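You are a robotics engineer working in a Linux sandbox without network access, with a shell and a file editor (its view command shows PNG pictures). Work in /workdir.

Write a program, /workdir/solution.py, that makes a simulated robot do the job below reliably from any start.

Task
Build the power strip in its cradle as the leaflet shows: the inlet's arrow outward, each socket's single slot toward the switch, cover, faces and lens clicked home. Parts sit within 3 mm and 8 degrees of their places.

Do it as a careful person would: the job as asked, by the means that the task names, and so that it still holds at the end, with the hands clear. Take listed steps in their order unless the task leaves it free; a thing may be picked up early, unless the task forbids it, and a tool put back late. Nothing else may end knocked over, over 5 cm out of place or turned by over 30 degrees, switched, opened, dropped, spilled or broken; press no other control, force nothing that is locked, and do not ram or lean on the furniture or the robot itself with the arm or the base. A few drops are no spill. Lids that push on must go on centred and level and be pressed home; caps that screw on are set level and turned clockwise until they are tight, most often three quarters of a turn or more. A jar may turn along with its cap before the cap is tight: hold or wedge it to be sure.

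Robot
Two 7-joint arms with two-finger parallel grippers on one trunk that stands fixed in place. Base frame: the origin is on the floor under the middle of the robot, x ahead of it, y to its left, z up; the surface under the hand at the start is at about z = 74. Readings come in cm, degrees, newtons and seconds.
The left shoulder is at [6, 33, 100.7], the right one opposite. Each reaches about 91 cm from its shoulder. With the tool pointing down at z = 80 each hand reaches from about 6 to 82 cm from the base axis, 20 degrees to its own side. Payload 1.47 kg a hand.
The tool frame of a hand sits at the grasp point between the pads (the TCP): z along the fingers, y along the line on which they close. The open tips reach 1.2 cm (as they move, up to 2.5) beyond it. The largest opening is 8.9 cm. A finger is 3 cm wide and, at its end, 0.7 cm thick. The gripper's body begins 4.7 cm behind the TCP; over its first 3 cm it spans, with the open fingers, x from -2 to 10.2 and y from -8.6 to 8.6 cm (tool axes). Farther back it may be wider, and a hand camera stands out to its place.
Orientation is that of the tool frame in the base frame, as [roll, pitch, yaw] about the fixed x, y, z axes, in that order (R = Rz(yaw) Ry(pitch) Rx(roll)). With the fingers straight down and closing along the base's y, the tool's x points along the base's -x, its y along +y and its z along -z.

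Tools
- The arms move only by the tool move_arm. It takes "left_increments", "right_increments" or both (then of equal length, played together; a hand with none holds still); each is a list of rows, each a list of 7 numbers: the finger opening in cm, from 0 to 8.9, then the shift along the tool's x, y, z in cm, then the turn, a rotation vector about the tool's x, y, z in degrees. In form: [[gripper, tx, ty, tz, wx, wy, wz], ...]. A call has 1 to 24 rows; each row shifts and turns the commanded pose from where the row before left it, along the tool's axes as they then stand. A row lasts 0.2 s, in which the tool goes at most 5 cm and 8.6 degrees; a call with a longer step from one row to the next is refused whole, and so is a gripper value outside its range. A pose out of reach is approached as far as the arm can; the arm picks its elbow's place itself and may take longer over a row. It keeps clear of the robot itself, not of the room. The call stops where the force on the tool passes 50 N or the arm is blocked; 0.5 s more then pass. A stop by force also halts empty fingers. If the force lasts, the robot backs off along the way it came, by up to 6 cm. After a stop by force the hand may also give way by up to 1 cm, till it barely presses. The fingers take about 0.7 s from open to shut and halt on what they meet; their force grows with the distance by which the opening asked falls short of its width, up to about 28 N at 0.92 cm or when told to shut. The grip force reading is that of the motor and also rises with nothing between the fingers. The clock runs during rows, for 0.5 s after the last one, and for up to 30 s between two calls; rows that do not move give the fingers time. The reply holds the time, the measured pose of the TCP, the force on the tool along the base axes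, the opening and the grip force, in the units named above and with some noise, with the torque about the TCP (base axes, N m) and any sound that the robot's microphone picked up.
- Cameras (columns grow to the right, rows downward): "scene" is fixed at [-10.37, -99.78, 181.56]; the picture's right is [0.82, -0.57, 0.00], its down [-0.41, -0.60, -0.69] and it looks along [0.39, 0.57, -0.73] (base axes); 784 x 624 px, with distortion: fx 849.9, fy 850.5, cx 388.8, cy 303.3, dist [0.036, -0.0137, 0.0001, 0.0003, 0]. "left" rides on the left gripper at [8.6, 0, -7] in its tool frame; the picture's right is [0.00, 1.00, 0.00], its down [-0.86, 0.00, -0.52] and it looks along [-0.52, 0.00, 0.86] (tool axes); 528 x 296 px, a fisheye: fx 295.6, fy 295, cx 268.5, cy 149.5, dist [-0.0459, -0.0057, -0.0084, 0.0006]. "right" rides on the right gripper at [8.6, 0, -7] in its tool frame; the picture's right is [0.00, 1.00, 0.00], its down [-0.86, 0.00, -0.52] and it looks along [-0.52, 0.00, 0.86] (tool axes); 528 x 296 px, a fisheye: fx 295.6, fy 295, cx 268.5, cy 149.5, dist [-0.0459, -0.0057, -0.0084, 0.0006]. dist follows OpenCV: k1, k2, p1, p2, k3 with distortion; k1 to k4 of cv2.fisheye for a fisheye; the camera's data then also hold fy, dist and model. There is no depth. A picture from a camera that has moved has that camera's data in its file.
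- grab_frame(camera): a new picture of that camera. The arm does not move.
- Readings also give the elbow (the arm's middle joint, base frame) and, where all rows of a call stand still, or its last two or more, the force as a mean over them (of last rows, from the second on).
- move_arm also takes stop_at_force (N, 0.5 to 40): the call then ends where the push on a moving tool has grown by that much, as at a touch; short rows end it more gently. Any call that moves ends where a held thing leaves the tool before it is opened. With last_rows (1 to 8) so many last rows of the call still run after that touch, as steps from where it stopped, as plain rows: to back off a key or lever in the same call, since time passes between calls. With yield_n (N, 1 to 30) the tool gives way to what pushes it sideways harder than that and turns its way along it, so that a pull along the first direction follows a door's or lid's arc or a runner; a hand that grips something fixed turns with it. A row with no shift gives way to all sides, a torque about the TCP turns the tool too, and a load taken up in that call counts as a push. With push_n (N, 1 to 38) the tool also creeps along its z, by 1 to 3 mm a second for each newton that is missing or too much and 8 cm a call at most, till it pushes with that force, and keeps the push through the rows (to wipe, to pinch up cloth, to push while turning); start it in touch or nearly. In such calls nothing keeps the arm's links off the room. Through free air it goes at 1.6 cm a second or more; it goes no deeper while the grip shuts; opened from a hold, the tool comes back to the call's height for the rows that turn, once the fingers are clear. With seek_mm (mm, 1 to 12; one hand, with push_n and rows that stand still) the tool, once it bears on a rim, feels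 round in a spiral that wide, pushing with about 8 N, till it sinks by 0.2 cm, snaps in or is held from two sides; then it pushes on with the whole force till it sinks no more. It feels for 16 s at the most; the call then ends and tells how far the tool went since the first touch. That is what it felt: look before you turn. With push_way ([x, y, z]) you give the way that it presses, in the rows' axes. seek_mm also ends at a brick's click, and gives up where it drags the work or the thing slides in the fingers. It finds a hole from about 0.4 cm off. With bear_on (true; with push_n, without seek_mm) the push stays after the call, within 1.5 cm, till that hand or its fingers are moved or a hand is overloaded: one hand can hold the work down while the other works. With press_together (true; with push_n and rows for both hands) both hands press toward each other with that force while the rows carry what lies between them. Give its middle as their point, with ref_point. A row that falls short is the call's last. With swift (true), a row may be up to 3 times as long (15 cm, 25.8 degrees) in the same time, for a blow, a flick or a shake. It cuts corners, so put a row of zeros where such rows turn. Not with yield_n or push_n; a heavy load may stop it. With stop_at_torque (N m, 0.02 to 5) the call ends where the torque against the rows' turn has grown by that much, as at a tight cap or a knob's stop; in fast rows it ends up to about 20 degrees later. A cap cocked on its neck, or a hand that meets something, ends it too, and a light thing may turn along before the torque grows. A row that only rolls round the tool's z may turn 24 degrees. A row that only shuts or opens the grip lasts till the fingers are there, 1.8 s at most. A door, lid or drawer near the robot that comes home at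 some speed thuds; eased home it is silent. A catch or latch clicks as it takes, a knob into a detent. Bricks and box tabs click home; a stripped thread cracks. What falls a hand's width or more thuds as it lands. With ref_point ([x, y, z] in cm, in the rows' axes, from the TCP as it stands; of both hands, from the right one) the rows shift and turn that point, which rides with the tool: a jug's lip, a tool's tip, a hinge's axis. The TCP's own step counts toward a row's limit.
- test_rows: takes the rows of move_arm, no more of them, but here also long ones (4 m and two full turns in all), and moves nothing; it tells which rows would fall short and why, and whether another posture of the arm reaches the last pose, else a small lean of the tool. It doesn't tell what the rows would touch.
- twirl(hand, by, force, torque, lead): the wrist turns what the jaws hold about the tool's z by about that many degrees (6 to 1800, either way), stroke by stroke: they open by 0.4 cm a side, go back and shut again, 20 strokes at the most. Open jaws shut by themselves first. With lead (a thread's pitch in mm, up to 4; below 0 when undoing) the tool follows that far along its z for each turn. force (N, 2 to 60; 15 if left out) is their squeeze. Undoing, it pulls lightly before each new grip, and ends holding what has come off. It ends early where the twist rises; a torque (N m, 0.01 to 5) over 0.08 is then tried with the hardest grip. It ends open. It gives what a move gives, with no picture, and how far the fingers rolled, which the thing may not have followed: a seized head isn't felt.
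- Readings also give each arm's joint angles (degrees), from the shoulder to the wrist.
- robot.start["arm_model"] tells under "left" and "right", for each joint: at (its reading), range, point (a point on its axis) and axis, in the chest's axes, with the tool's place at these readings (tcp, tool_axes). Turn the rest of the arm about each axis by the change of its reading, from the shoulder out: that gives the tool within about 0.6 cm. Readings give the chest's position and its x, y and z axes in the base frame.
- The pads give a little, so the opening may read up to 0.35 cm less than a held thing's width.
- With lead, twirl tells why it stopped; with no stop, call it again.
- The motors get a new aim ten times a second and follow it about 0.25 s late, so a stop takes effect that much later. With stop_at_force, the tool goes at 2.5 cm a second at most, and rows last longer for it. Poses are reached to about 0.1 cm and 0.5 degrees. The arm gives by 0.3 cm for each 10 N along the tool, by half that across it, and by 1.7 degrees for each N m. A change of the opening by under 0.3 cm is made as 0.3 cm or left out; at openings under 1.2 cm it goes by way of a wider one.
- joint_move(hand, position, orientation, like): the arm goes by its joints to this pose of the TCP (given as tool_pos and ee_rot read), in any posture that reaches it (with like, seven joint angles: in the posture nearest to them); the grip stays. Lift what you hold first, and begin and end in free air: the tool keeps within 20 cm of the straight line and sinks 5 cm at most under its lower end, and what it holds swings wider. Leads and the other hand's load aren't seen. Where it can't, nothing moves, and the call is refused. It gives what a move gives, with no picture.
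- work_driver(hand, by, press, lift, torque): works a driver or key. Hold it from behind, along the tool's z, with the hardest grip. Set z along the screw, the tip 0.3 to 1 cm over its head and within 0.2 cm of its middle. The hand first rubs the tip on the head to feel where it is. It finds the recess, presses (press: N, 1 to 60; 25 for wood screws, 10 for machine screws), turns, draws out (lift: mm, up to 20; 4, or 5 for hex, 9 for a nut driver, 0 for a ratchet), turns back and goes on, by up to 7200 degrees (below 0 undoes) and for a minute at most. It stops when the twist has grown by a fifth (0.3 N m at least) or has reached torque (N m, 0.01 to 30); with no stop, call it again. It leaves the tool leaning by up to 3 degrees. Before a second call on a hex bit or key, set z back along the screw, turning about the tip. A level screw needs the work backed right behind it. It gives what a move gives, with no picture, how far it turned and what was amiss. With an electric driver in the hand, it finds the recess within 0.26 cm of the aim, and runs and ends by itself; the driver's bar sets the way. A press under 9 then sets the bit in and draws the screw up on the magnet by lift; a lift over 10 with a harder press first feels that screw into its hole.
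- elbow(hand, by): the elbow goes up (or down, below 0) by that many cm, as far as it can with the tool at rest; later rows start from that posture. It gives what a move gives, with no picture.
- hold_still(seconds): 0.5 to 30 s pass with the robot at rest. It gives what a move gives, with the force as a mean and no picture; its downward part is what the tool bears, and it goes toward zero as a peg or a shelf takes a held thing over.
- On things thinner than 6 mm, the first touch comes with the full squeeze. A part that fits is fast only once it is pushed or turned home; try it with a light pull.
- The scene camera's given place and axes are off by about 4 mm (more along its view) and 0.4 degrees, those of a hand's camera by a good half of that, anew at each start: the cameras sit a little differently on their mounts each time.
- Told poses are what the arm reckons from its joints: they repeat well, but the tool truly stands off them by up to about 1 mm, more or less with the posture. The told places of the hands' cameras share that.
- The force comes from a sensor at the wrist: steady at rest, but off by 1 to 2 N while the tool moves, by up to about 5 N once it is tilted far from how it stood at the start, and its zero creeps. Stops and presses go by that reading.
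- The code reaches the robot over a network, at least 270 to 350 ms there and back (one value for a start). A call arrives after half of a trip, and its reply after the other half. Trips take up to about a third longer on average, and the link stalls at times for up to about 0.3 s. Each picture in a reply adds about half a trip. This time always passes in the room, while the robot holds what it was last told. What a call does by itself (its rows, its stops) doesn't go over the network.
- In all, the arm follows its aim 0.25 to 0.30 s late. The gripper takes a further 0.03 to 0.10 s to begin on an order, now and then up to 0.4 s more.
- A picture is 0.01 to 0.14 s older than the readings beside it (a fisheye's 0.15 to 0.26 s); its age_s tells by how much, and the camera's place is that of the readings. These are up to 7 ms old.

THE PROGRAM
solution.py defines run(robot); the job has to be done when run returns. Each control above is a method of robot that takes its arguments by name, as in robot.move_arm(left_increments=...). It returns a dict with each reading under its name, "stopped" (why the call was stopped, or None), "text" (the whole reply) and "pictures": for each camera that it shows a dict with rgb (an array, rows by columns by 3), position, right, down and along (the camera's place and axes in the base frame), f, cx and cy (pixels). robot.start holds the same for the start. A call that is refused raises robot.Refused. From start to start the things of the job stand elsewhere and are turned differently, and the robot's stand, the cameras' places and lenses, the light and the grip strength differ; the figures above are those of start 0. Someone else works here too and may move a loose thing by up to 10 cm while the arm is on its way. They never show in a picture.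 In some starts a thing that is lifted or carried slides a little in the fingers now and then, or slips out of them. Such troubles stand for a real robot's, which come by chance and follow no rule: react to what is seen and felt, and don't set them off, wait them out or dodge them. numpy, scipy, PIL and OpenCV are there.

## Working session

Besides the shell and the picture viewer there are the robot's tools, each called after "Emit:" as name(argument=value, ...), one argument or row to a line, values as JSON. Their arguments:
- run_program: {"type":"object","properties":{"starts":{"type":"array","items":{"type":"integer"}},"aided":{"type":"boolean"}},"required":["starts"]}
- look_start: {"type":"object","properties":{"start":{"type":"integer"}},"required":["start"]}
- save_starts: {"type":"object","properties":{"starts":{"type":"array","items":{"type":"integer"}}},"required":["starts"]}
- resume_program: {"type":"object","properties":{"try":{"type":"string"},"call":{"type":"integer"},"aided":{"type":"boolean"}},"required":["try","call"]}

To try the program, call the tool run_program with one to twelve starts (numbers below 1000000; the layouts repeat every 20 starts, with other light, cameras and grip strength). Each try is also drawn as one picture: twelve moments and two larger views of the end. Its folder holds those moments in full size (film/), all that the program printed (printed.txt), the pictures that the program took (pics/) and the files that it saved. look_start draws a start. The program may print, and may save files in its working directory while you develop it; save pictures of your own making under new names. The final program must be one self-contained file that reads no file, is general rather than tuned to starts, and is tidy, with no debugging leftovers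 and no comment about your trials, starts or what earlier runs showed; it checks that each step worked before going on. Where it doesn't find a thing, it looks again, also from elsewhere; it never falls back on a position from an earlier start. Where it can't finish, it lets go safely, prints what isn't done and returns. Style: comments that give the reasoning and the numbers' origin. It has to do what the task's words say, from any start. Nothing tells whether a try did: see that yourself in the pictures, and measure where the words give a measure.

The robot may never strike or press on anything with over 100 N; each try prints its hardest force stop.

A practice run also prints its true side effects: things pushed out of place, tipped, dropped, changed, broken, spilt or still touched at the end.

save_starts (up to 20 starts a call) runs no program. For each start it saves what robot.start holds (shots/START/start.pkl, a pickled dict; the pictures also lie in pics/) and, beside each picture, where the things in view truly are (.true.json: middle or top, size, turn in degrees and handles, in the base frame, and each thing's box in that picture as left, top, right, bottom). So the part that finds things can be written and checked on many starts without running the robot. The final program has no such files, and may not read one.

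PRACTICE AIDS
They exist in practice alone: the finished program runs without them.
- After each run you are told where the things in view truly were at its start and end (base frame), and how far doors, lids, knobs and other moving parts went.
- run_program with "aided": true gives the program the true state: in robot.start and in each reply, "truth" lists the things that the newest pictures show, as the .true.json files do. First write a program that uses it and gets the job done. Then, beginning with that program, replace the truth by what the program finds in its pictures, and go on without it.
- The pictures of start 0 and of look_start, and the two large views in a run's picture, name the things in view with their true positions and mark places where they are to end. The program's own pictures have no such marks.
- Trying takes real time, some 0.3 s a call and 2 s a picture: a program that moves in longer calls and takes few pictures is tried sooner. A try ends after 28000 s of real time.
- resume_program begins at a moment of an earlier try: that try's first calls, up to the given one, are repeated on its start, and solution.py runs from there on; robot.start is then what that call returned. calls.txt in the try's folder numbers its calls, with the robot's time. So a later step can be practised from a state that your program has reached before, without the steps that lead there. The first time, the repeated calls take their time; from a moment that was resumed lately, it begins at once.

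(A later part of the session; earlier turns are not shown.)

```bash
cd /workdir; cat src/a_base.py src/c_parts.py src/d_find.py
```

```text
"""Build the power strip in its cradle, in the leaflet's order.

Everything is measured with the hand cameras. A survey from above finds the cradle and the parts by their
colours and edges; a touch gives the table's height, and the cradle serves to calibrate both cameras. Each
part is then looked at again from close by, taken, sighted together with the strip, lowered till it touches,
pressed home and checked. One that has been moved or has fallen is searched for and stood up again.
"""
import collections
import contextlib
import copy
import functools
import itertools

import cv2
import numpy as np
from scipy import ndimage
from scipy.spatial import ConvexHull
from scipy.spatial.transform import Rotation

# --------------------------------------------------------------------------------------------------
# Poses are 4 x 4 matrices; lengths are in cm and angles in degrees.
# --------------------------------------------------------------------------------------------------

inv = np.linalg.inv
norm = np.linalg.norm


def shift(x=0.0, y=0.0, z=0.0):
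    T = np.eye(4)
    T[:3, 3] = x, y, z
    return T


def turn(x=0.0, y=0.0, z=0.0):
    """The pose turned by a rotation vector."""
    T = np.eye(4)
    T[:3, :3] = cv2.Rodrigues(np.radians(np.array([x, y, z], float)))[0]
    return T


def twist(v):
    """Six numbers (shift, rotation vector) as a pose."""
    return shift(*v[:3]) @ turn(*v[3:])


def untwist(T):
    return np.r_[T[:3, 3], Rotation.from_matrix(T[:3, :3]).as_rotvec(degrees=True)]


def apply(T, points):
    return np.asarray(points, float) @ T[:3, :3].T + T[:3, 3]


def wrap(angle):
    return (angle + 180.0) % 360.0 - 180.0


def heading(T):
    """The turn about the vertical, read from the y axis, which a lean of the tool leaves level."""
    return np.degrees(np.arctan2(-T[0, 1], T[1, 1]))


def tool_pose(position, yaw, lean=0.0):
    """Fingers down. At yaw 0 the camera is on the -x side; a lean above 0 lifts it over the tips."""
    return shift(*position) @ turn(z=yaw) @ turn(y=180.0 + lean)


def lean_of(T):
    R = (turn(z=-heading(T)) @ T)[:3, :3]
    return np.degrees(np.arctan2(-R[0, 2], -R[2, 2]))


# --------------------------------------------------------------------------------------------------
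# The kit. Sizes were taken from hand-camera pictures of the parts. A part's frame has z = 0 at its
# foot and x along the finished strip, with the switch end at -x.
# --------------------------------------------------------------------------------------------------

TABLE, LIGHT, DARK, RED, AMBER, GREEN, TAKEN = 1, 2, 4, 8, 16, 32, 64  # colour classes, as bits
PITCH, SOCKETS = 5.2, (-2.6, 2.6, 7.8, 13.0)
INLET_X, SWITCH_X, LAMP_X = -14.2, -10.2, -6.8
RAIL_X, RAIL_Y = 5.01, 1.9
PLATE, FLOOR, RIM, LID = 0.75, 0.3, 1.1, 3.1  # heights of the cradle's plate, the shell's floor and rim, the cover
SIDES = (-1, 1)


def walls(sx, sy, thick, z0, z1, x=0.0):
    """Four walls round a pocket of sx by sy."""
    return ([box(thick, sy + 2 * thick, z0, z1, x + s * (sx + thick) / 2) for s in SIDES]
            + [box(sx + 2 * thick, thick, z0, z1, x, s * (sy + thick) / 2) for s in SIDES])


def patch(sx, sy, z, x=0.0, y=0.0, angle=0.0):
    """The corners of a rectangle on a level face."""
    corners = [(u * sx / 2, v * sy / 2, 0) for u, v in ((-1, -1), (1, -1), (1, 1), (-1, 1))]
    return apply(shift(x, y, z) @ turn(z=angle), corners)


class Kind:
    """One sort of thing: its edges, its coloured patches, and how it can be taken.

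    It is looked for where its telltale colours show. turns is how many ways round it looks the same.
    A grip is (turn of the hand from closing along the part's y, width between the pads, height of the
    fingertips over its foot, place along its x); spare grips serve only to bring it nearer.
    """

    def __init__(self, name, shape, paint, telltale=None, count=1, turns=2, grips=(), spare_grips=()):
        self.name, self.shape, self.paint, self.telltale = name, shape, paint, telltale or paint[0][1]
        self.count, self.turns, self.grips, self.spare_grips = count, turns, list(grips), list(spare_grips)
        self.size = shape.high - shape.low
        self.length = float(self.size.max())
        self.long, self.small = self.length > 9, self.length < 9  # each thing is under 5 cm or 10 cm and more
        self.middle = (shape.high + shape.low) / 2
        self.part, self.lie = self, np.eye(4)  # the kind that it is when upright, and that one's pose in this
        self.toppled = []  # the ways in which it may come to lie after a fall, each a kind of its own

    def lying(self, tilt, turns, angles):
        """The kind that it is when tilted so. angles are the turns of a hand that is to take it."""
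        corners = apply(tilt, np.vstack(self.shape.solids))
        low, high = corners.min(0), corners.max(0)
        lie, size = shift(*-(low + high)[:2] / 2, -low[2]) @ tilt, high - low

        def grip(angle, along=0):
            return angle, size[1 - angle // 90 % 2], max(0.1, min(size[2] / 2 - 0.1, 0.25), size[2] - 2.0), along

        paint = [(apply(lie, corners), colour) for corners, colour in self.paint]
        spare = [grip(0, x) for x in (-3, 3, -6, 6)] if self.long else [grip(90)] * (90 not in angles)
        kind = Kind("toppled " + self.name, self.shape.placed(lie), paint, self.telltale, turns=turns,
                    grips=map(grip, angles), spare_grips=spare)
        kind.part, kind.lie = self, lie
        return kind

    def resembles(self, other):
        return bool(self.telltale & other.telltale) and self.long == other.long

    @property
    def stray(self):
        """Whether it lies in none of the ways in which it can on a bare table."""
        return self is not self.part and self not in self.part.toppled


def cradle_kind():
    plate, mark = box(38.0, 9.2, 0, PLATE), patch(1.17, 0.77, PLATE, -10.0, -4.0)
    guides = [box(0.6, 6.8, PLATE, 1.45, s * 16.35, 0, (0.2 * (s > 0), 0.2 * (s < 0), 0, 0), 0.2) for s in SIDES]
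    guides += [box(4.75, 0.55, PLATE, 1.45, s * 13.88, u * 3.125, (0, 0, 0.2 * (u > 0), 0.2 * (u < 0)), 0.2)
               for s in SIDES for u in SIDES]
    shape = Shape([plate] + guides, [mark], step=0.3, rounding=0.08)
    return Kind("cradle", shape, [(plate, LIGHT)] + [(g, DARK | LIGHT) for g in guides] + [(mark, RED)], turns=1)


def shell_kind():
    solids = [box(31.9, 5.5, 0.05, FLOOR)] + walls(31.4, 5.0, 0.3, 0.1, RIM)
    pockets = [(2.26, 3.06, 0.82, INLET_X), (2.06, 2.66, 1.04, SWITCH_X), (1.08, 2.28, 1.4, LAMP_X)]
    for sx, sy, top, x in pockets + [(3.05, 2.66, 0.72, x) for x in SOCKETS]:
        solids += walls(sx, sy, 0.23, 0.1, top, x)
    for s in SIDES:
        solids += [box(1.22, 0.24, 0.2, 1.8, x, s * 2.37) for x in (-8.6, 5.4)]  # the cover's catches
        solids += [box(0.82, 0.19, 0.2, RIM, x, s * RAIL_Y + u * 0.345) for x in (0.0, 10.4) for u in SIDES]
        solids += [box(0.21, 0.56, 0.2, RIM, RAIL_X + u * 10.17, s * RAIL_Y) for u in SIDES]
        solids += [box(0.35, 0.35, 0.2, 1.8, u * 15.43, s * 2.34) for u in SIDES]
    return Kind("shell", Shape(solids, step=0.3, plain=[0]), [(box(32.0, 5.6, 0, RIM), LIGHT)], turns=1,
                grips=[(0, 5.6, 0.2, x) for x in (0.0, -2.0, 2.0, -4.5, 4.5)])


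def cover_kind():
    body = box(32.0, 5.6, 0, LID)
    holes = [patch(3.6, 3.2, LID, x) for x in SOCKETS]
    holes += [patch(0.92, 0.92, LID, LAMP_X), patch(2.19, 2.78, LID, SWITCH_X)]
    paint = [(body, LIGHT)] + [(h, TABLE | DARK) for h in holes]
    return Kind("cover", Shape([body], holes + [patch(31.4, 5.0, 0)], step=0.3, rounding=0.3), paint, turns=1,
                grips=[(0, 5.6, 1.2, x) for x in (0.0, -2.0, 2.0, -4.5, 4.5)])


def plain_kind(name, paint, prints=(), rounding=0.0, **more):
    """A thing whose coloured solids are all there is to its shape."""
    solids = [corners for corners, _ in paint if np.ptp(corners[:, 2]) > 0]
    return Kind(name, Shape(solids, prints, step=0.3 if np.ptp(solids[0][:, 0]) > 9 else 0.12, rounding=rounding),
                paint, **more)


METAL = AMBER | DARK | GREEN  # brass mirrors the table from the side
ARROW = np.array([(-0.77, 0, 3.0), (0.65, -0.66, 3.0), (0.65, 0.66, 3.0)])
PINS = [patch(0.62, 0.22, -1.1, z, y)[:, ::-1] for y, z in ((-0.67, 1.58), (0, 2.04), (0.67, 1.58))]
SLOTS = [patch(0.89, 0.26, 1.48, -0.79)] + [patch(0.89, 0.26, 1.48, 0.51, s * 0.75, -30 * s) for s in SIDES]
COPPER = [patch(1.2, 0.4, 1.7, x) for x in (-7.8, -2.6, 2.6, 7.8)]  # over a rail's top edge, 0.9 cm down its sides
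COPPER += [patch(1.2, 0.9, s * 0.2, x, 1.25)[:, [0, 2, 1]] for x in (-7.8, -2.6, 2.6, 7.8) for s in SIDES]
ON_REST = [shift(0, s * RAIL_Y, 0.4) for s in SIDES]

CRADLE, SHELL, COVER = cradle_kind(), shell_kind(), cover_kind()
# A rail is taken beside the shell's catch at its middle, and no deeper than the shell's rim allows.
RAIL = plain_kind("rail", [(box(20.0, 0.4, 0, 1.7), METAL)], COPPER, telltale=AMBER, count=2,
                  grips=[(0, 0.4, 0.95, x) for x in (-2.2, 2.2, -2.8, 2.8)],
                  spare_grips=[(0, 0.4, 0.95, x) for x in (-5, 5, -8, 8)])
REST = plain_kind("rail rest", [(box(10.0, 5.55, 0, 0.42), METAL)]
                  + [(box(1.2, 5.6, 0.42, 1.08, s * 4.4), METAL) for s in SIDES])
RACK = plain_kind("rails on their rest", REST.paint + [(apply(T, RAIL.paint[0][0]), METAL) for T in ON_REST],
                  telltale=AMBER)
INLET = plain_kind("inlet", [(box(2.2, 3.0, 0, 3.0), DARK), (ARROW, LIGHT)], [ARROW] + PINS, turns=1,
                   grips=[(90, 2.2, 1.6, 0), (0, 3.0, 1.6, 0)])
SWITCH = plain_kind("switch", [(box(2.0, 2.6, 0, 4.03, 0, 0, (0.2,) * 4, 0.2), DARK), (box(1.5, 2.1, 4.03, 4.4), RED)],
                    telltale=DARK | RED, grips=[(0, 2.6, 2.2, 0), (90, 2.0, 2.4, 0)])
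RESISTOR = plain_kind("resistor", [(drum(0.5, -1.0, 1.0)[:, [0, 2, 1]] + (0, 0, 0.5), RED)],
                      grips=[(90, 1.0, 0.27, 0)], spare_grips=[(0, 3.8, 0.15, 0)])
BLOCK = plain_kind("contact block", [(box(3.0, 2.6, 0, 1.7), DARK | AMBER)]
                   + [(w, DARK) for w in walls(1.68, 2.22, 0.2, 1.7, 2.04)] + [(box(1.0, 2.68, 0.7, 1.6), METAL)],
                   telltale=DARK, count=4, grips=[(90, 3.0, 0.85, 0), (0, 2.65, 0.5, 0)])
SHUTTER = plain_kind("shutter", [(box(1.41, 2.01, 0.05, 1.2, 0, 0, (0.15,) * 4, 0.17), AMBER)], count=4,
                     grips=[(0, 2.0, 0.55, 0), (90, 1.4, 0.55, 0)])
FACE = plain_kind("socket face", [(box(4.42, 4.2, 0.63, 1.48), LIGHT), (box(3.5, 3.1, 0, 0.63), LIGHT | DARK)], SLOTS,
                  rounding=0.18, count=4, turns=1, grips=[(0, 4.2, 0.87, 0), (90, 4.4, 0.87, 0)])
LENS = plain_kind("lens", [(drum(0.755, 0.64, 1.44), GREEN), (drum(0.41, 0, 0.64), GREEN | DARK)], turns=12,
                  grips=[(a, 1.5, 0.8, 0) for a in range(0, 180, 30)])
SMALL_KINDS = (INLET, SWITCH, RESISTOR, BLOCK, SHUTTER, FACE, LENS)
for part in (RAIL, COVER):
    part.toppled = [part.lying(turn(x=90) @ turn(z=side), 1, [0]) for side in range(0, 360 // part.turns, 180)]
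    part.toppled.append(part.lying(turn(x=180), part.turns, [0]))
# A small toppled part is taken from the sides from which a lean of the hand can tip it toward its feet.
for part in (INLET, SWITCH, BLOCK, SHUTTER, FACE, LENS):
    part.toppled = [part.lying(turn(y=-90) @ turn(z=side), 1, [0]) for side in range(0, 360 // part.turns, 90)]
    part.toppled.append(part.lying(turn(x=180), part.turns, range(0, 360, 90)))


class Thing:
    def __init__(self, kind, pose, seen_from=0.0):
        self.kind, self.pose = kind, pose
        self.seen_from = seen_from  # how far off the camera was that told what it is; 0 if that is certain
        self.might_be = None  # the kind of part, missing and perhaps toppled, that it could be mistaken for
        self.loose = kind is not CRADLE

    @property
    def middle(self):
        return apply(self.pose, self.kind.middle)

    def moved(self, x):
        """Its pose after a shift and a turn about its middle (six numbers, base axes)."""
        return shift(*self.middle) @ twist(x) @ shift(*-self.middle) @ self.pose

    def apart(self, other):
        """How far its worst corner is from that of another thing of its kind."""
        corners = np.vstack(self.kind.shape.solids)
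        return norm(apply(self.pose, corners) - apply(other.pose, corners), axis=1).max()

    def as_tilted(self):
        """A long part as the kind whose way of lying it is nearest to. The hand tilts to match the rest.

        It does not roll for a thin rail, since one finger would be on the table before the other got there.
        """
        ways = [Thing(kind, self.pose @ turn(z=180 * i) @ inv(kind.lie))
                for kind in [self.kind] + self.kind.toppled for i in range(self.kind.turns)]
        best = max(ways, key=lambda thing: thing.pose[2, 2])
        roll = np.degrees(np.arcsin(best.pose[2, 1])) * (self.kind is RAIL)
        kind = best.kind if abs(roll) < 12 else RAIL.lying(turn(x=roll) @ best.kind.lie, 1, [0])
        return Thing(kind, best.pose @ shift(*best.kind.middle) @ turn(x=-roll) @ shift(*-kind.middle))

    def as_stray(self):
        """A small tilted part as a level thing of a kind of its own, with y the best way to close on it."""
        part, axes = self.kind, self.pose[:3, :3].T
        if part in (RESISTOR, LENS):  # square to the axis of what is round
            x, y, _ = np.cross(axes[1 if part is RESISTOR else 2], (0, 0, 1))
        else:
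            x, y, _ = min(axes, key=lambda axis: abs(axis[2]))
        kind = part.lying(turn(z=np.degrees(np.arctan2(x, y))) @ self.pose, 1, [0])
        kind.spare_grips *= part is not RESISTOR  # its leads stand out at the ends
        return Thing(kind, self.pose @ inv(kind.lie))


# --------------------------------------------------------------------------------------------------
# The hand, in the tool's frame. Sizes are the task's, filled in from the other hand's pictures.
# --------------------------------------------------------------------------------------------------

def tip_reach(width):
    """How far the tips stand beyond the TCP: they swing on 5.47 cm links (found by touch)."""
    return 2.54 - 5.47 + np.sqrt(5.47 ** 2 - (width / 2 - 0.95) ** 2)


def finger_solids(width, more=0.0):
    """Pad, rib and links of both fingers, all grown by more."""
    tip, solids = tip_reach(width), []
    for s in SIDES:
        def slab(wide, inner, outer, z):
            return [(x * (wide + more), s * (width / 2 + y), tip + z + more)
                    for x in SIDES for y in (inner - more, outer + more)]
        solids += [slab(1.5, 0, 0.68, 0) + slab(1.5, 0, 0.68, -4.5),
                   slab(1.2, 0.6, 1.3, -1.0) + slab(1.2, 0.6, 1.3, -4.5),
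                   slab(1.9, 0.1, 1.6, -3.9) + slab(1.9, -0.3, 5.2 - 0.12 * width, -6.6)]
    return [np.array(s) for s in solids]


@functools.lru_cache(None)
def finger_shape(width):
    """What the fingers hide from the camera, with a margin for its blur and its mounting."""
    return Shape(finger_solids(width, 0.15), step=0.5)
< truncated lines 292-466 >
...l and cover have the same outline
                least = (0.6, 0.92, 0.75) if long else (0.3, 0.98, 0.55)
                if all(np.greater((match.share, match.in_view, match.free), least)):
                    thing = sharpened([match.thing], [self.view])
                    edges = edge_support(self.view, thing)
                    dbg_find(self.view, thing, match, edges)  #D
                    # The less sure the colours are, the more of the edges have to be there.
                    if len(edges) > 12 and edges.mean() > max(0.35, (1.3 if long else 1.0) - match.share):
                        things.append(thing)
                        self.take(thing)
                        break
        return things


def fit_thing(thing, view, slack=0.35, height=0.0):
    """The thing moved so that its edges lie on the picture's: its ends by about slack, and height in z."""
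    yaw, tilt = np.minimum(8.0, np.degrees(1.4 * np.array([slack, height]) / thing.kind.length))
    back = inv(view.pose)
    x, _ = fit_edges([(view, thing.kind.shape, lambda x: back @ thing.moved(x))],
                     np.maximum([slack, slack, height, tilt, tilt, yaw], 1e-4))
    fitted = Thing(thing.kind, thing.moved(x), thing.seen_from)
    # Long edges say nothing of where a thing is along them, and the marks on shell, cover and rail repeat.
    if thing.kind in (SHELL, COVER):
        return best_slide(fitted, view, 2.1 * PITCH)
    if thing.kind in (CRADLE, RACK) and cross_support(view, fitted)[1] < 0.55:
        return best_slide(fitted, view, PITCH / 2)
    if thing.kind.part is RAIL:
        fitted.pose = fitted.pose @ shift(brass(view, fitted).slide)
    return fitted


def best_slide(thing, view, reach):
    """The thing slid along itself by up to reach, if the edges across it speak clearly for that."""
    pixel = norm(thing.middle - view.pose[:3, 3]) / view.data["f"]
    slid = [Thing(thing.kind, thing.pose @ shift(by), thing.seen_from) for by in np.arange(-reach, reach, pixel)]
    return max(slid + [thing], key=lambda t: cross_support(view, t)[0] + 1.5 * (t is thing))


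def cross_support(view, thing):
    """For the edges across a long thing: what they speak for it in all, and their mean support."""
    index, _, uv, normal = seen_edges(view, thing.kind.shape, inv(view.pose) @ thing.pose)
    across = np.abs(thing.kind.shape.tangents[index, 0]) < 0.5
    points = support(view, uv[across], normal[across])
    return (points - NO_EDGE).sum(), points.sum() / max(len(points), 1)


def brass(view, rail):
    """How yellow a rail's top is in the picture (-1 to 1), and the slide along it that would make it yellower.

    By edges alone, its end may pass for one of its copper bands, and a wall of the shell for the whole rail.
    """
    top = apply(rail.pose, [[(mm / 10, y, rail.kind.size[2]) for mm in range(-160, 161)] for y in (0, -0.4, 0.4)])
    uv = view.project(top)
    red, _, blue = sample(view.balanced, uv).transpose(2, 0, 1)
    seen = view.within(uv[0]) & ~view.screened(top[0]) & (red[0] + blue[0] > 110)  # what is dark tells nothing
    yellow = np.clip((red - blue).max(0) / 25 - 1, -1, 1) * seen  # 90 grey levels on brass, about 40 where it gleams
    slides, sums = np.arange(-60, 61) / 10, np.convolve(yellow, np.ones(201), "valid")
    shares = sums / np.convolve(seen, np.ones(201), "valid").clip(1)
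    best = np.argmax(sums - 2 * np.abs(slides) + 3 * (slides == 0))  # the edges are surer of the last 0.4 cm
    return Brass(shares[60], slides[best] * (shares[best] > 0.7))


def edge_support(view, thing):
    return support(view, *seen_edges(view, thing.kind.shape, inv(view.pose) @ thing.pose)[2:])


def shows(view, thing):
    """Whether the picture has the thing's edges: a true fit scores 0.5 to 0.9, a false one under 0.3.

    A contact block is black on black within its outline, and scores less in the hand's shadow.
    """
    if thing.kind.part is RAIL and brass(view, thing).share <= 0:
        return False
    if thing.kind is INLET:  # much the same box however it lies, but for its arrow, which is 3 times as bright
        spots = apply(thing.pose, [ARROW.mean(0), (-0.5, 0.8, 3.0)])
        arrow, beside = sample(view.balanced, view.project(spots)).mean(1)
        if arrow < 1.6 * beside and not view.screened(spots).any():
            return False
    points = edge_support(view, thing)
    return len(points) > 12 and points.mean() > (0.28 if thing.kind.part is BLOCK else 0.38)


def sharpened(things, views):
    """The likeliest of the things in its likeliest turn, fitted to the first view.

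    Outlines hardly tell turns and ways to lie apart, but pockets, holes, slots, bevels and the arrow do.
    Pictures from several sides are taken close by, where a true edge is plain and more is asked of it.
    """
    tries, least = [], NO_EDGE if len(views) == 1 else 0.5
    for thing in things:
        for angle in range(0, 360 // thing.kind.turns, 180 if thing.kind.long else 90):
            first = fit_thing(Thing(thing.kind, thing.moved([0, 0, 0, 0, 0, angle]), thing.seen_from), views[0])
            fits = [first] + [fit_thing(first, view) for view in views[1:]]
            tries.append((sum((edge_support(*pair) - least).sum() for pair in zip(views, fits)), first))
    dbg_tries(tries, views)  #D
    return max(tries, key=lambda pair: pair[0])[1]


# --------------------------------------------------------------------------------------------------
# Finding a part that has fallen on other things, where it may lie at any height and tilt
# --------------------------------------------------------------------------------------------------

DRAWS = 20000  # poses to begin a search with


def colour_mask(view, part):
    """The pixels that could belong to the part, with the marks on it closed over."""
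    mask = colour_classes(view.balanced) & (part.paint[0][1] | part.telltale) > 0
    if part is FACE:  # bluer and darker than the cover
        red, _, blue = view.balanced.transpose(2, 0, 1)
        mask &= (blue > 1.045 * red) & (blue < 205)
    _, number, stats, _ = cv2.connectedComponentsWithStats((~mask).astype(np.uint8))
    mask |= stats[number, cv2.CC_STAT_AREA] < (850 if part is INLET else 300)  # pixels; its grey socket covers 750
    return (~grown(~grown(mask, 2), 2)).astype(np.float32)


def leeway(part):
    """Shifts along and turns about the part's own axes that change its picture about equally."""
    return np.array([4, 1, 1, 25, 3, 4] if part.long else [1, 1, 1, 36, 36, 36], float)


def many_poses(places, rotations):
    poses = np.tile(np.eye(4), (len(places), 1, 1))
    poses[:, :3, :3], poses[:, :3, 3] = rotations.as_matrix(), places
    return poses


def improved(poses, merit, spread):
    """Unlike poses, the best first, got from the best of many drawn at random by ever smaller random steps."""
    random = np.random.default_rng(0)
    for keep, scatter, rounds in ((1500, 0.4, 8), (500, 0.25, 22), (200, 0.1, 35)):
        score = merit(poses, scatter)
        best = np.argsort(-score)[:keep]
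        poses, score = poses[best], score[best]
        for _ in range(rounds):
            x = random.laplace(0, scatter * spread, (keep, 6))
            near = poses @ many_poses(x[:, :3], Rotation.from_rotvec(x[:, 3:], degrees=True))
            better = merit(near, scatter)
            poses, score = np.where((better > score)[:, None, None], near, poses), np.maximum(better, score)
    unlike = []
    for T in poses[np.argsort(-score)]:
        if all(norm((T - U)[:3, 3]) > 0.6 or np.abs(np.diag(inv(T) @ U)).min() < 0.95 for U in unlike):
            unlike.append(T)
    return unlike


def poses_by_colour(part, views, centre, things):
    """Where a small part's box may be: in space that has its colour from every side and that no known thing fills."""
    cell, cells = 0.2, (120, 120, 50)
    corner = centre - (12, 12, 0.6)
    grid = corner + cell * np.indices(cells).reshape(3, -1).T
    pixels = [view.project(grid) for view in views]
    seen = [view.within(uv) for view, uv in zip(views, pixels)]
    votes = sum(within * sample(colour_mask(view, part), uv) for view, uv, within in zip(views, pixels, seen))
    coloured = (votes / np.maximum(sum(seen), len(views) - 1)) ** 3
    filled, covered = grid[:, 2] < centre[2], np.zeros(len(grid), bool)
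    for thing in things:
        within = thing.kind.shape.distances(apply(inv(thing.pose), grid), 0.1) < 0
        filled |= within
        covered |= within & (thing.kind.part is COVER and thing.loose)  # a part may stick in one of its holes
    inside, outside = (ndimage.gaussian_filter(np.where(filled, value, coloured).reshape(cells), 0.7)
                       for value in (np.where(covered, 0.15, -0.5), 0))
    random = np.random.default_rng(0)
    skin = random.uniform(-1, 1, (60, 3))
    skin /= np.abs(skin).max(1, keepdims=True)
    layers = ((inside, part.size / 4, 0.3), (inside, part.size / 2 - 0.2, 1.0), (outside, part.size / 2 + 0.3, -0.6))

    def merit(poses, _):
        middles, back = poses[:, None, :3, 3] - corner, poses[:, :3, :3].transpose(0, 2, 1)
        return sum(weight * ndimage.map_coordinates(field, (middles + skin * half @ back).T / cell, order=0)
                   for field, half, weight in layers).mean(0)

    core = ndimage.uniform_filter(inside, int(part.size.min() / cell)).ravel().clip(1e-3) ** 6
    drawn = many_poses(random.choice(grid, DRAWS, p=core / core.sum()), Rotation.random(DRAWS, 0))
    return improved(drawn, merit, leeway(part))[:20]


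def edge_field(view, part, things):
    """For each pixel: its edge, as a vector at twice the edge's angle, and whether the part's colour is near.

    Edges that the known things account for count a quarter.
    """
    down, right = np.gradient(view.image, axis=(0, 1))
    edge = -((right + 1j * down) ** 2).sum(-1)
    slope = np.sqrt(np.abs(edge)) + 1e-3
    ridge = (slope / ndimage.maximum_filter(slope, 3)) ** 4
    coloured, known = grown(colour_classes(view.balanced) & part.telltale, 2), np.zeros(slope.shape, bool)
    known[tuple(known_edges(view, things).round().astype(int).T[::-1])] = True
    shading = ndimage.grey_opening(slope, 6)
    edge *= clearness(slope - shading) * ridge * coloured * np.where(grown(known, 2), 0.25, 1) / slope ** 2
    return np.dstack([edge.real, edge.imag, coloured]).astype(np.float32)


def poses_by_edges(part, views, centre, things):
    """Where a long part's box may be. Shell, cover and the cradle's sheen are all white, so edges have to tell."""
    random, shape = np.random.default_rng(0), part.shape
    index = random.choice(len(shape.points), 80, replace=False)
    points, sides = shape.points[index] - part.middle, np.array([shape.side1[index], shape.side2[index]])
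    dashes = np.array([points, points + 0.1 * shape.tangents[index]])[:, None]
    fields = [edge_field(view, part, things) for view in views]

    def merit(poses, scatter):
        placed, blur = poses[:, None, :3, 3] + dashes @ poses[:, :3, :3].transpose(0, 2, 1), 10 * scatter
        total = np.minimum(0, placed[0, ..., 2].min(1) - centre[2] + 0.2)  # nothing lies under the table top
        for view, field in zip(views, fields):
            uv, eyes = view.project(placed), (inv(poses) @ view.pose)[:, :3, 3]
            facing = (sides @ eyes.T > (sides * points).sum(-1, keepdims=True)).any(0).T & view.within(uv[0])
            way, there = (uv[1] - uv[0]) @ (1, 1j), sample(cv2.GaussianBlur(field, (0, 0), blur), uv[0])
            along = np.minimum(1.5 * blur * (there @ (1, 1j, 0) * way.conj() / way).real, 1)
            total += ((along - 0.15 - 0.3 * (1 - there[..., 2])) * facing).mean(1) / len(views)
        return total

    angles = random.uniform(-1, 1, (DRAWS, 3)) * (180 if part.toppled else 35, 6, 180)
    places = centre + np.c_[random.normal(0, 7, (DRAWS, 2)), part.size.min() / 2 + random.exponential(1.5, DRAWS)]
    return improved(many_poses(places, Rotation.from_euler("xyz", angles, degrees=True)), merit, 1.3 * leeway(part))[:6]


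def fit_freely(thing, views, slack=0.25):
    """The thing shifted and tilted every way to lie on the edges in all the views, and what they speak for it."""
    middle = shift(*thing.kind.middle)

    def moved(x):
        return thing.pose @ middle @ twist(x) @ inv(middle)

    terms = [(view, thing.kind.shape, lambda x, back=inv(view.pose): back @ moved(x)) for view in views]
    fitted = Thing(thing.kind, moved(fit_edges(terms, slack * leeway(thing.kind))[0]))
    return fitted, sum((edge_support(view, fitted) - 0.3).sum() for view in views)


def known_edges(view, things):
    return np.vstack([seen_edges(view, t.kind.shape, inv(view.pose) @ t.pose)[2] for t in things])


def own_support(thing, views, others):
    """The mean support of the thing's edges, but for those that lie on edges of the other things."""
    points = []
    for view in views:
        _, _, uv, normal = seen_edges(view, thing.kind.shape, inv(view.pose) @ thing.pose)
        own = norm(uv[:, None] - known_edges(view, others), axis=2).min(1, initial=9) > 2
        points.extend(support(view, uv[own], normal[own]))
    return sum(points) / max(len(points), 100)


def can_lie(thing, things, level):
    """Whether a fit rests on the table or on a known thing, and cuts into none but the hollow cover."""
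    gaps = {t: gap(t.kind.shape, t.pose, thing.kind.shape, thing.pose) for t in things}
    return (min(lowest(thing.kind.shape, thing.pose) - level, *gaps.values()) < 1.0
            and all(norm(t.middle - thing.middle) > 0.8 for t in things if t.kind.small and thing.kind.small)
            and all(gaps[t] > -0.3 or COVER in (thing.kind, t.kind.part) for t in things))


def find_stray(part, views, centre, things):
    """The part anywhere within some 12 cm of a point on the table, or None."""
    views = [view.behind(things) for view in views]
    flips = [turn(), turn(x=180), turn(y=180), turn(z=180)][:2 if part.turns > 1 else 4]
    fits = [fit_freely(Thing(part, T @ flip @ shift(*-part.middle)), views)
            for T in (poses_by_edges if part.long else poses_by_colour)(part, views, centre, things) for flip in flips]
    fits += [fit_freely(thing, views, 0.4) for thing, _ in sorted(fits, key=lambda fit: -fit[1])[:5]]
    best, _ = max((fit for fit in fits if can_lie(fit[0], things, centre[2])), key=lambda f: f[1], default=(None, 0))
    dbg("stray", best and (best.middle, np.degrees(np.arccos(best.pose[2, 2])), _, [own_support(best, views, things)]))  #D
    # A part that is there scores 0.5 to 0.8 (a long one about 0.7), a chance fit up to 0.45.
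    if best is None or own_support(best, views, things) < (0.5 if part.long else 0.46):
        return None
    if part.small:
        return best.as_stray()
    best = best.as_tilted()
    flat = Thing(best.kind, shift(*best.pose[:2, 3], centre[2]) @ turn(z=heading(best.pose)))
    return flat if flat.apart(best) < 0.35 else best  # nothing that it could lean on is so thin
```

```bash
cd /workdir; cat src/f_bench.py src/g_hands.py
```

```text
# --------------------------------------------------------------------------------------------------
# What is known of the table
# --------------------------------------------------------------------------------------------------

class Bench:
    CELL = 0.5
    SPOTS = np.dstack(np.meshgrid(np.arange(0, 125, CELL), np.arange(-100, 100, CELL), indexing="ij"))

    def __init__(self, level):
        self.level = level
        self.things = []
        self.bare = np.zeros(self.SPOTS.shape[:2], bool)  # where the table top has been seen
        self.stands = []  # tall things that are not of the kit, as shapes in the base frame
        self.upset = None  # the kind of part that may lie toppled, since one has fallen or gone missing

    def all_of(self, kind):
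        return [t for t in self.things if t.kind.part is kind]

    def loose(self, kind):
        return [t for t in self.all_of(kind) if t.loose]

    def fixed(self):
        """The cradle and what has been built into it."""
        return [t for t in self.things if not t.loose]

    def forget(self, things):
        things = list(things)
        self.things = [t for t in self.things if t not in things]

    def note_table(self, view):
        top = TopView(view, self.level)
        uv = top.cast(np.insert(self.SPOTS, 2, self.level, axis=2)).astype(np.float32)
        self.bare |= cv2.remap(top.labels, uv, None, cv2.INTER_NEAREST) == TABLE

    def outline(self):
        """The corners of the table top, as cells of the map."""
        seen = cv2.morphologyEx(self.bare.astype(np.uint8), cv2.MORPH_OPEN, np.ones((5, 5)))
        if not seen.any():
            raise Trouble("the table was not seen")
        return cv2.convexHull(cv2.findNonZero(seen))[:, 0]

    def over_table(self, thing):
        """A small part may lie half on the table's rim; a long thing found there is the rim itself."""
        row, column = (thing.middle[:2] - self.SPOTS[0, 0]) / self.CELL
        inward = cv2.pointPolygonTest(self.outline(), (column, row), True) * self.CELL
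        return inward > (1.0 if thing.kind.long else -1.2)

    def top_view(self, view):
        columns, rows = self.outline().T
        return TopView(view, self.level, self.SPOTS[rows, columns])

    def note_all(self, views):
        """Start from a set of pictures. The table's outline comes first, since it tells what lies on it."""
        for view in views:
            self.note_table(view)
        for view in views:
            self.note(view)
        self.mark_stands()

    def note(self, view, afresh=None):
        """Bring the list of things up to date with a picture; afresh is one to be found anew in it."""
        self.note_table(view)
        top = self.top_view(view)
        doubted = []
        for thing in sorted(self.things, key=lambda t: t.loose):
            distance, long = norm(thing.middle - top.eye), thing.kind.long
            if thing.loose and top.covers(thing):
                match = top.match(thing)
                if match.in_view > (0.3 if long else 0.9) and match.table > 0.45:
                    self.things.remove(thing)
                    dbg("gone", thing.kind.name, thing.middle, match[:-1])  #D
                    continue
                if not long and match.in_view > 0.99 and distance < (9 if thing is afresh else 0.75) * thing.seen_from:
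                    self.things.remove(thing)
                    doubted.append(thing)
                    continue
            top.take(thing)
        self.look_on_rest(top)
        # Long things take long to look for, so that is done only while one is missing.
        kinds = [k for k in (CRADLE, SHELL, COVER, RAIL) if len(self.all_of(k)) < k.count]
        kinds += [RACK] * (RAIL in kinds and not self.all_of(REST))
        for thing in top.find(kinds + list(SMALL_KINDS) + (self.upset.toppled if self.upset else [])):
            self.add(thing, top)
        for old in doubted:
            new = min(self.things, key=lambda t: norm(t.middle - old.middle), default=None)
            if new is None or norm(new.middle - old.middle) > 2:
                self.things.append(old)
            elif new.kind is old.kind and norm(new.middle - old.middle) < 0.6:
                new.might_be = old.might_be
        dbg_view("note", view, self.things)  #D

    def look_on_rest(self, top):
        """For rails in the rest's two slots, where they begin, and where one that slips may drop back."""
        for rest, T in itertools.product(self.all_of(REST), ON_REST):
            rail = Thing(RAIL, rest.pose @ T, norm(rest.middle - top.eye))
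            if len(self.all_of(RAIL)) < RAIL.count and top.covers(rail):
                rail = fit_thing(rail, top.view)
                match = top.match(rail)
                if (match.in_view > 0.7 and match.table < 0.2 and shows(top.view, rail)
                        and all(norm(rail.middle - t.middle) > 3 for t in self.all_of(RAIL))):
                    self.things.append(rail)
                    top.take(rail)

    def add(self, thing, top):
        """Enter a find. Pieces of a long thing, or its shadow, may pass for a small part that cuts into it."""
        clash = [t for t in self.things if gap(t.kind.shape, t.pose, thing.kind.shape, thing.pose) < -0.15]
        if thing.kind.long:
            self.forget(t for t in clash if t.kind.small and t.loose)
        elif any(t.kind.long for t in clash):
            return
        if thing.kind is RACK:
            self.things.append(Thing(REST, thing.pose, thing.seen_from))
            self.look_on_rest(top)
        elif self.over_table(thing) and all(norm(thing.middle - t.middle) > 1.2 for t in self.things):
            if self.upset not in (None, CRADLE, RESISTOR) and self.upset.resembles(thing.kind):
                thing.might_be = self.upset
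            self.things.append(thing)

    def identify(self, thing, views):
        """Put in a small thing's place what pictures from all round show it to be, if anything."""
        self.things.remove(thing)
        top = self.top_view(views[0])
        for other in self.things:
            top.take(other)
        kinds = [k for k in [*SMALL_KINDS, *thing.might_be.toppled] if k.resembles(thing.might_be)]
        guesses = [Thing(k, top.best_match(k, top.cast(thing.middle)).thing.pose) for k in kinds]
        guesses += [Thing(k, thing.pose) for k in dict.fromkeys(kinds + [thing.kind])]  # a sheen may spoil the colours
        best = sharpened(guesses, [view.behind(self.things) for view in views])
        for v in views: dbg_view("identify", v, [best])  #D
        if shows(views[0].behind(self.things), best):
            self.things.append(best)

    def mark_stands(self):
        """Any large piece of the table that nothing of the kit accounts for is taken for the leaflet's stand.

        It gets the stand's 35 cm of height, and leans away from the robot by 14 degrees (the stand's is 17).
        """
        unknown = np.zeros(self.bare.shape, np.uint8)
        cv2.fillConvexPoly(unknown, self.outline(), 1)
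        unknown[self.bare | grown(self.footprints(), 2)] = 0
        count, number = cv2.connectedComponents(cv2.morphologyEx(unknown, cv2.MORPH_OPEN, np.ones((15, 15))))
        self.stands = []
        for n in range(1, count):
            foot = self.SPOTS[number == n]
            hull = ConvexHull(foot)
            lengths = norm(np.diff(foot[hull.simplices], axis=1)[:, 0], axis=1)
            front = hull.equations[np.argmax(-lengths * hull.equations[:, 0])]
            foot = foot[hull.vertices]
            depth = -(foot @ front[:2] + front[2])
            crest = foot - np.maximum(35 * np.tan(np.radians(14)) - depth, 0)[:, None] * front[:2]
            solid = np.vstack([np.insert(foot, 2, self.level, axis=1), np.insert(crest, 2, self.level + 35, axis=1)])
            self.stands.append(Shape([solid], step=1.0))
            dbg("stand", foot.tolist(), front)  #D

    def cells(self, points):
        return ((points[..., :2] - self.SPOTS[0, 0]) / self.CELL).round().astype(np.int32)

    def at(self, chart, points):
        """The values of a map under the points; those beyond it get its border's."""
        return chart[tuple(np.clip(self.cells(points), 0, np.array(chart.shape) - 1).T)]

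    def footprints(self):
        covered = np.zeros(self.bare.shape, np.uint8)
        for thing in self.things:
            foot = self.cells(apply(thing.pose, np.vstack(thing.kind.shape.solids)))
            cv2.fillConvexPoly(covered, cv2.convexHull(foot[:, ::-1].copy()), 1)
        return covered > 0

    def table(self):
        """The map of bare table, without the specks in it."""
        return cv2.morphologyEx(self.bare.astype(np.uint8), cv2.MORPH_CLOSE, np.ones((3, 3)))

    def spaces(self):
        """The map of how far the nearest thing is, or the table's edge."""
        return cv2.distanceTransform(self.table() * ~self.footprints(), cv2.DIST_L2, 3) * self.CELL

    def clear_for(self, kind, pose, but=None):
        """Whether such a thing would lie wholly on bare table there, 2 cm from all else."""
        return self.at(self.table(), apply(pose, kind.shape.points)).all() and self.room(kind.shape, pose, [but]) >= 2.0

    def room_to_stands(self, shape, pose):
        return min([2.0] + [gap(stand, np.eye(4), shape, pose) for stand in self.stands])

    def room(self, shape, pose, skip=()):
        """How far a shape at that pose is from the nearest thing, up to 2 cm."""
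        points = apply(pose, shape.points)
        low = points[points[:, 2] < self.level + 8]  # nothing of the kit stands higher
        near = [t for t in self.things if t not in skip
                and norm(low - t.middle, axis=1).min(initial=99) < 0.75 * t.kind.length + 2]
        return min([self.room_to_stands(shape, pose)] + [gap(t.kind.shape, t.pose, shape, pose) for t in near])


# --------------------------------------------------------------------------------------------------
# Moving the hands about over the table, and taking stock of it
# --------------------------------------------------------------------------------------------------

TOUCH = 6.0  # newtons; the force reading is off by up to 2 while the tool moves
CLEAR = 7.0  # travelling height of the lowest point; the switch in the strip stands 5.5 cm high
DOWN = 31.0  # the lean at which a hand's camera looks straight down


class Hands:
    def __init__(self, robot):
        self.arms = [Arm(robot, "right"), Arm(robot, "left")]
        self.bench = Bench(74.0)  # the task's rough height, until a touch has measured it
        self.working = None  # the arm that is over the table; the other one waits at its side
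        self.last_seen = {}  # for each kind of part, where to look first if one goes missing

    def bodies(self, arm, T):
        """The hand and what it holds, as (shape, pose), with the tool at T."""
        load = [(arm.load[0].kind.shape, T @ arm.load[1])] if arm.load else []
        return [(hand_shape(round(arm.opening if not load else arm.width, 1)), T)] + load

    def raised(self, arm, T, height=CLEAR):
        low = min(lowest(*body) for body in self.bodies(arm, T))
        return shift(z=max(0.0, self.bench.level + height - low)) @ T

    def route(self, arm, start, end):
        """A way between two raised poses, or None.

        At either end the hand may move off to one side, and comes upright if it goes far. That gets it
        round the leaflet and the arm's own limits, and keeps a load over bare table rather than over the
        open strip and the other parts.
        """

        def room(T):
            return min(self.bench.room_to_stands(*body) for body in self.bodies(arm, T))

        def exits(T):
            steps = [apply(turn(z=way), (by, 0, 0)) for by in (7, 12, 20, 30) for way in range(0, 360, 45)]
            aside = [tool_pose(T[:3, 3] + d, heading(T), lean_of(T) * (norm(d) < 15)) for d in steps]
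            return [T] + [self.raised(arm, pose) for pose in aside]

        @functools.lru_cache(None)
        def leg(i, j):
            """The poses from one stop to another, or None if the hand cannot go that way."""
            if i == j:
                return []
            if not all(arm.kinematics.reaches(stops[k]) for k in (i, j) if k not in (0, last)):
                return None
            path = arm.course(stops[i], stops[j])
            free = all(room(T) > need for T in path) and all(arm.kinematics.reaches(T, 0.3) for T in path[1::2])
            return path if free else None

        @functools.lru_cache(None)
        def cost(i, j):
            line = np.linspace(stops[i][:2, 3], stops[j][:2, 3], 25)
            crowded = np.clip(2 - self.bench.at(spaces, line) / 3, 0, 1).mean()  # within 3 to 6 cm of something
            return (2 + norm(line[-1] - line[0]) * (1 + 4 * crowded * bool(arm.load))) * (i != j)

        need, spaces = min(1.5, room(start) - 0.15, room(end) - 0.15), self.bench.spaces()
        stops = exits(start) + exits(end)
        last = len(stops) // 2
        ways = [((0, i), (i, j), (j, last)) for i in range(last) for j in range(last, 2 * last)]
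        for way in sorted(ways, key=lambda way: sum(cost(*pair) for pair in way)):
            if all(leg(*way[k]) is not None for k in (0, 2, 1)):
                return sum((leg(*pair) for pair in way), [])
            if leg.cache_info().currsize > 250:
                break
        return None

    def travel(self, arm, T):
        """To over T. One arm at a time works over the table, and one that has wound up unwinds at its side first."""
        if self.working not in (None, arm):
            self.park()
        elif arm.wound_up and not arm.load and norm((T - arm.aim)[:2, 3]) > 10:
            with contextlib.suppress(Trouble):
                self.park()
        self.working = arm
        self.cross(arm, T)

    def cross(self, arm, T):
        """Straight up, then across to over T."""
        start = self.raised(arm, arm.aim)
        if start[2, 3] > arm.aim[2, 3] + 0.3:
            arm.go(between(arm.aim, start, 2.5))
        path = self.route(arm, arm.aim, self.raised(arm, T))
        if path is None:
            raise NoWay(f"there is no free way for the {arm.hand} hand")
        start = arm.aim
        stopped = arm.play(path)
        arm.lift_elbow()
        if stopped:
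            arm.go(arm.course(arm.aim, start))
            raise Trouble(f"the {arm.hand} hand was stopped: {stopped}")

    def waiting_pose(self, arm, around=180):
        spot = arm.kinematics.shoulder + (27, 17 * arm.side, 0)
        return tool_pose((spot[0], spot[1], self.bench.level + 32), arm.kinematics.azimuth(shift(*spot)) + around)

    def park(self):
        """To the arm's side. If it has wound up, it may not be able to turn its hand on the way."""
        arm = self.working
        if arm:
            around = np.clip((heading(arm.aim) - arm.kinematics.azimuth(arm.aim)) % 360, 30, 330)
            self.cross(arm, self.waiting_pose(arm, around if arm.wound_up else 180))
            if arm.wound_up:
                with contextlib.suppress(arm.robot.Refused):
                    arm.swing(self.waiting_pose(arm))
        self.working = None

    def look_from(self, arm, T):
        self.travel(arm, T)
        if arm.aim[2, 3] > T[2, 3] + 0.5 and arm.sink(T, TOUCH) > 0.4:
            raise Trouble("the hand met something on its way down to look")
        return arm.look()

    def viewpoint(self, arm, point, distance, around, lean):
        """The tool's pose that has the point in the middle of the picture, or None if it cannot be there.

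        around is the hand's heading, counted from where its camera is on the shoulder's side.
        """
        T = tool_pose((0, 0, 0), arm.kinematics.azimuth(shift(*point)) + around, lean)
        T = shift(*(point - apply(T @ arm.mount, (0, 0, distance)))) @ T
        free = self.bench.room(hand_shape(OPEN), T) > 1.5
        return T if free and arm.kinematics.reaches(T) and arm.kinematics.reaches(self.raised(arm, T)) else None

    def survey(self):
        """Pictures straight down from 48 cm, where the fingertips pass over anything up to 35 cm high."""
        views = []
        for arm in self.arms:
            arm.opening = OPEN
            arm.rise(max(0.0, self.bench.level + 38 - arm.pose[2, 3]))
        for arm in sorted(self.arms, key=lambda a: -a.side * a.pose[1, 3]):
            arm.swing(shift(z=6) @ self.waiting_pose(arm))
        for arm in self.arms[::-1]:
            # The fingers hide the near third of a picture, so one covers 32 cm along x and 80 along y.
            for x, y in ([(x, 27) for x in (27, 47, 67)] if arm.side > 0 else
                         [(x, -42) for x in (27, 47, 67)] + [(x, -10) for x in (67, 47, 27)]):
                point = np.array([x, y, self.bench.level])
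                around = 180 - arm.kinematics.azimuth(shift(*point))
                T = self.viewpoint(arm, point, 48, around, DOWN if x > 30 else 15)
                if T is not None:
                    views.append(self.look_from(arm, T))
        self.bench.note_all(views)
        return views

    def look_at(self, point, distance, yaws, leans):
        """A picture with the point in its middle, by the nearer hand if it can; None if neither can."""
        arms = sorted(self.arms, key=lambda a: norm(a.kinematics.shoulder - point) - 15 * (a is self.working))
        for farther, arm, lean, yaw in itertools.product((0, 3), arms, leans, yaws):
            T = self.viewpoint(arm, point, distance + farther, yaw - arm.kinematics.azimuth(shift(*point)), lean)
            if T is not None:
                arm.opening = OPEN
                with contextlib.suppress(NoWay):
                    return self.look_from(arm, T)
        return None

    def resolve_doubts(self):
        """From one side a toppled part may be a plain box, so it is looked at over all four corners.

        A long one may also seem to lie flat when it leans on something.
        """
        for thing in [t for t in self.bench.things if t.might_be]:
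            if thing.kind.long:
                self.bench.things.remove(thing)
                self.look_on_things(thing.kind.part, thing.middle[:2], thing)
            else:
                yaws = sorted((heading(thing.pose) + np.array([45, 135, 225, 315])) % 360)
                views = [self.look_at(thing.middle, 16, [yaw], (-10, 5, 20)) for yaw in yaws]
                if any(views):
                    self.bench.identify(thing, list(filter(None, views)))
            thing.might_be, thing.seen_from = None, 0.0  # if out of reach, it is taken for what it seems

    def look_on_table(self, kind, spot):
        view = self.look_at(np.append(spot, self.bench.level), 30 + 8 * kind.long,
                            (180, 150, 210, 120, 240, 60, 300), (DOWN, 0, 55))
        if view:
            self.bench.note(view)
            self.resolve_doubts()

    def look_on_things(self, part, spot, seeming=None):
        """For a part that has fallen on the strip or leans on something: from above and from all round."""
        point, far = np.append(spot, self.bench.level), 10 * part.long
        views = [self.look_at(point + (0, 0, 2), 26 + far, [yaw], (DOWN, 15)) for yaw in (180, 90)]
        views += [self.look_at(point + (0, 0, 2), 20 + far, [yaw], (5, 20)) for yaw in (45, 135, 225, 315)]
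        views = list(filter(None, views))
        for v in views: dbg_view("stray", v, self.bench.things, kind=part.name, where=point)  #D
        # Pieces of it may have passed for small parts of its colour, above all if there is one too many of those.
        unsure = [t for k in SMALL_KINDS for t in self.bench.loose(k)
                  if k.telltale & part.telltale and (part.long or len(self.bench.all_of(k)) > k.count)]
        found = len(views) > 2 and find_stray(part, views, point, [t for t in self.bench.things if t not in unsure])
        if found and self.bench.over_table(found):
            self.bench.forget(t for t in unsure if gap(t.kind.shape, t.pose, found.kind.shape, found.pose) < 0.5)
            self.bench.things.append(found)
        elif seeming:
            self.bench.things.append(seeming)
        if found: dbg_view("found", views[-1], [found])  #D

    def search(self, kind, near):
        """Look for one more thing of the kind, in ever wider rings round a place. Gives whether it was found."""
        known, self.bench.upset, near = len(self.bench.all_of(kind)), kind, near[:2]
        grid = sorted(itertools.product((32, 50, 68, 82), range(-70, 71, 20)), key=lambda spot: norm(spot - near))
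        looks = [(self.look_on_table, spot) for spot in [near, near - (8, 0), near + (8, 0), *grid]]
        if kind is not CRADLE:
            halves = [apply(t.pose, (s * 0.24 * t.kind.length, 0, 0))[:2]
                      for t in self.bench.all_of(CRADLE) + self.bench.loose(COVER) for s in SIDES]
            looks[15:15] = [(self.look_on_things, spot) for spot in sorted(halves, key=lambda spot: norm(spot - near))]
            looks.insert(3 if kind.long else 7, (self.look_on_things, near))  # small parts bounce farther
            looks += [(self.look_on_things, rest.middle[:2]) for rest in self.bench.all_of(REST)]
        for look, spot in looks:
            look(kind, spot)
            if len(self.bench.all_of(kind)) > known:
                return True
        return False

    def touch_level(self, arm, cradle):
        """The table's height, from a touch of the shut fingertips on the cradle's plate."""
        spot = apply(cradle.pose, (-6, 0, PLATE + tip_reach(0)))
        T = tool_pose(spot, arm.kinematics.azimuth(shift(*spot)) + 180)
        arm.opening = 0.0
        self.travel(arm, T)
        arm.sink(shift(z=1.0) @ T, TOUCH)
        high = arm.sink(T, 3.0, beyond=1.0, step=0.1)
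        dbg("level", arm.hand, high, arm.force)  #D
        arm.rise(3.0)
        arm.opening = OPEN
        if abs(high) > 0.8:
            raise Trouble("the cradle's plate was not felt")
        return self.bench.level + high

    def calibrate(self, arm, cradle, views):
        """Find how the camera truly sits on the hand, from the cradle seen from several sides and heights."""
        views = [v for v in views if v.arm is arm]
        for end, rounds in ((-14, (90, 180, 270)), (14, (240, 120))):
            for around in rounds:
                T = self.viewpoint(arm, apply(cradle.pose, (end, 0, PLATE)), 15.5, around, 0)
                if T is not None:
                    with contextlib.suppress(NoWay):
                        views.append(self.look_from(arm, T))

        def placed(x):
            return cradle.moved([x[6], x[7], 0, 0, 0, x[8]])

        terms = [(v, CRADLE.shape, lambda x, told=v.told: inv(told @ twist(x[:6])) @ placed(x)) for v in views]
        x, _ = fit_edges(terms, [0.3] * 6 + [0.5, 0.5, 1.0])  # the task puts the mounting within 3 mm, 0.3 degrees
        arm.lens, cradle.pose = x[:6], placed(x)
        dbg("calibrated", arm.hand, x, _, len(views), cradle.pose[:3, 3], heading(cradle.pose))  #D
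        for v in views: dbg_view("cal", v, [cradle])  #D

    def take_stock(self):
        """Find everything, then measure the table's height and the cameras, and go over the pictures again."""
        views = self.survey()
        if not self.bench.all_of(CRADLE) and not self.search(CRADLE, np.array([50.0, 0.0])):
            raise Trouble("no cradle was found")
        cradle = self.bench.all_of(CRADLE)[0]
        level = self.touch_level(self.arms[0], cradle)
        cradle.pose = shift(z=level - self.bench.level) @ cradle.pose
        for arm in self.arms[::-1]:
            self.calibrate(arm, cradle, views)
        self.bench = Bench(level)
        self.bench.things.append(cradle)
        self.bench.note_all(views)
        dbg_things(self.bench.things)  #D
        return cradle
```

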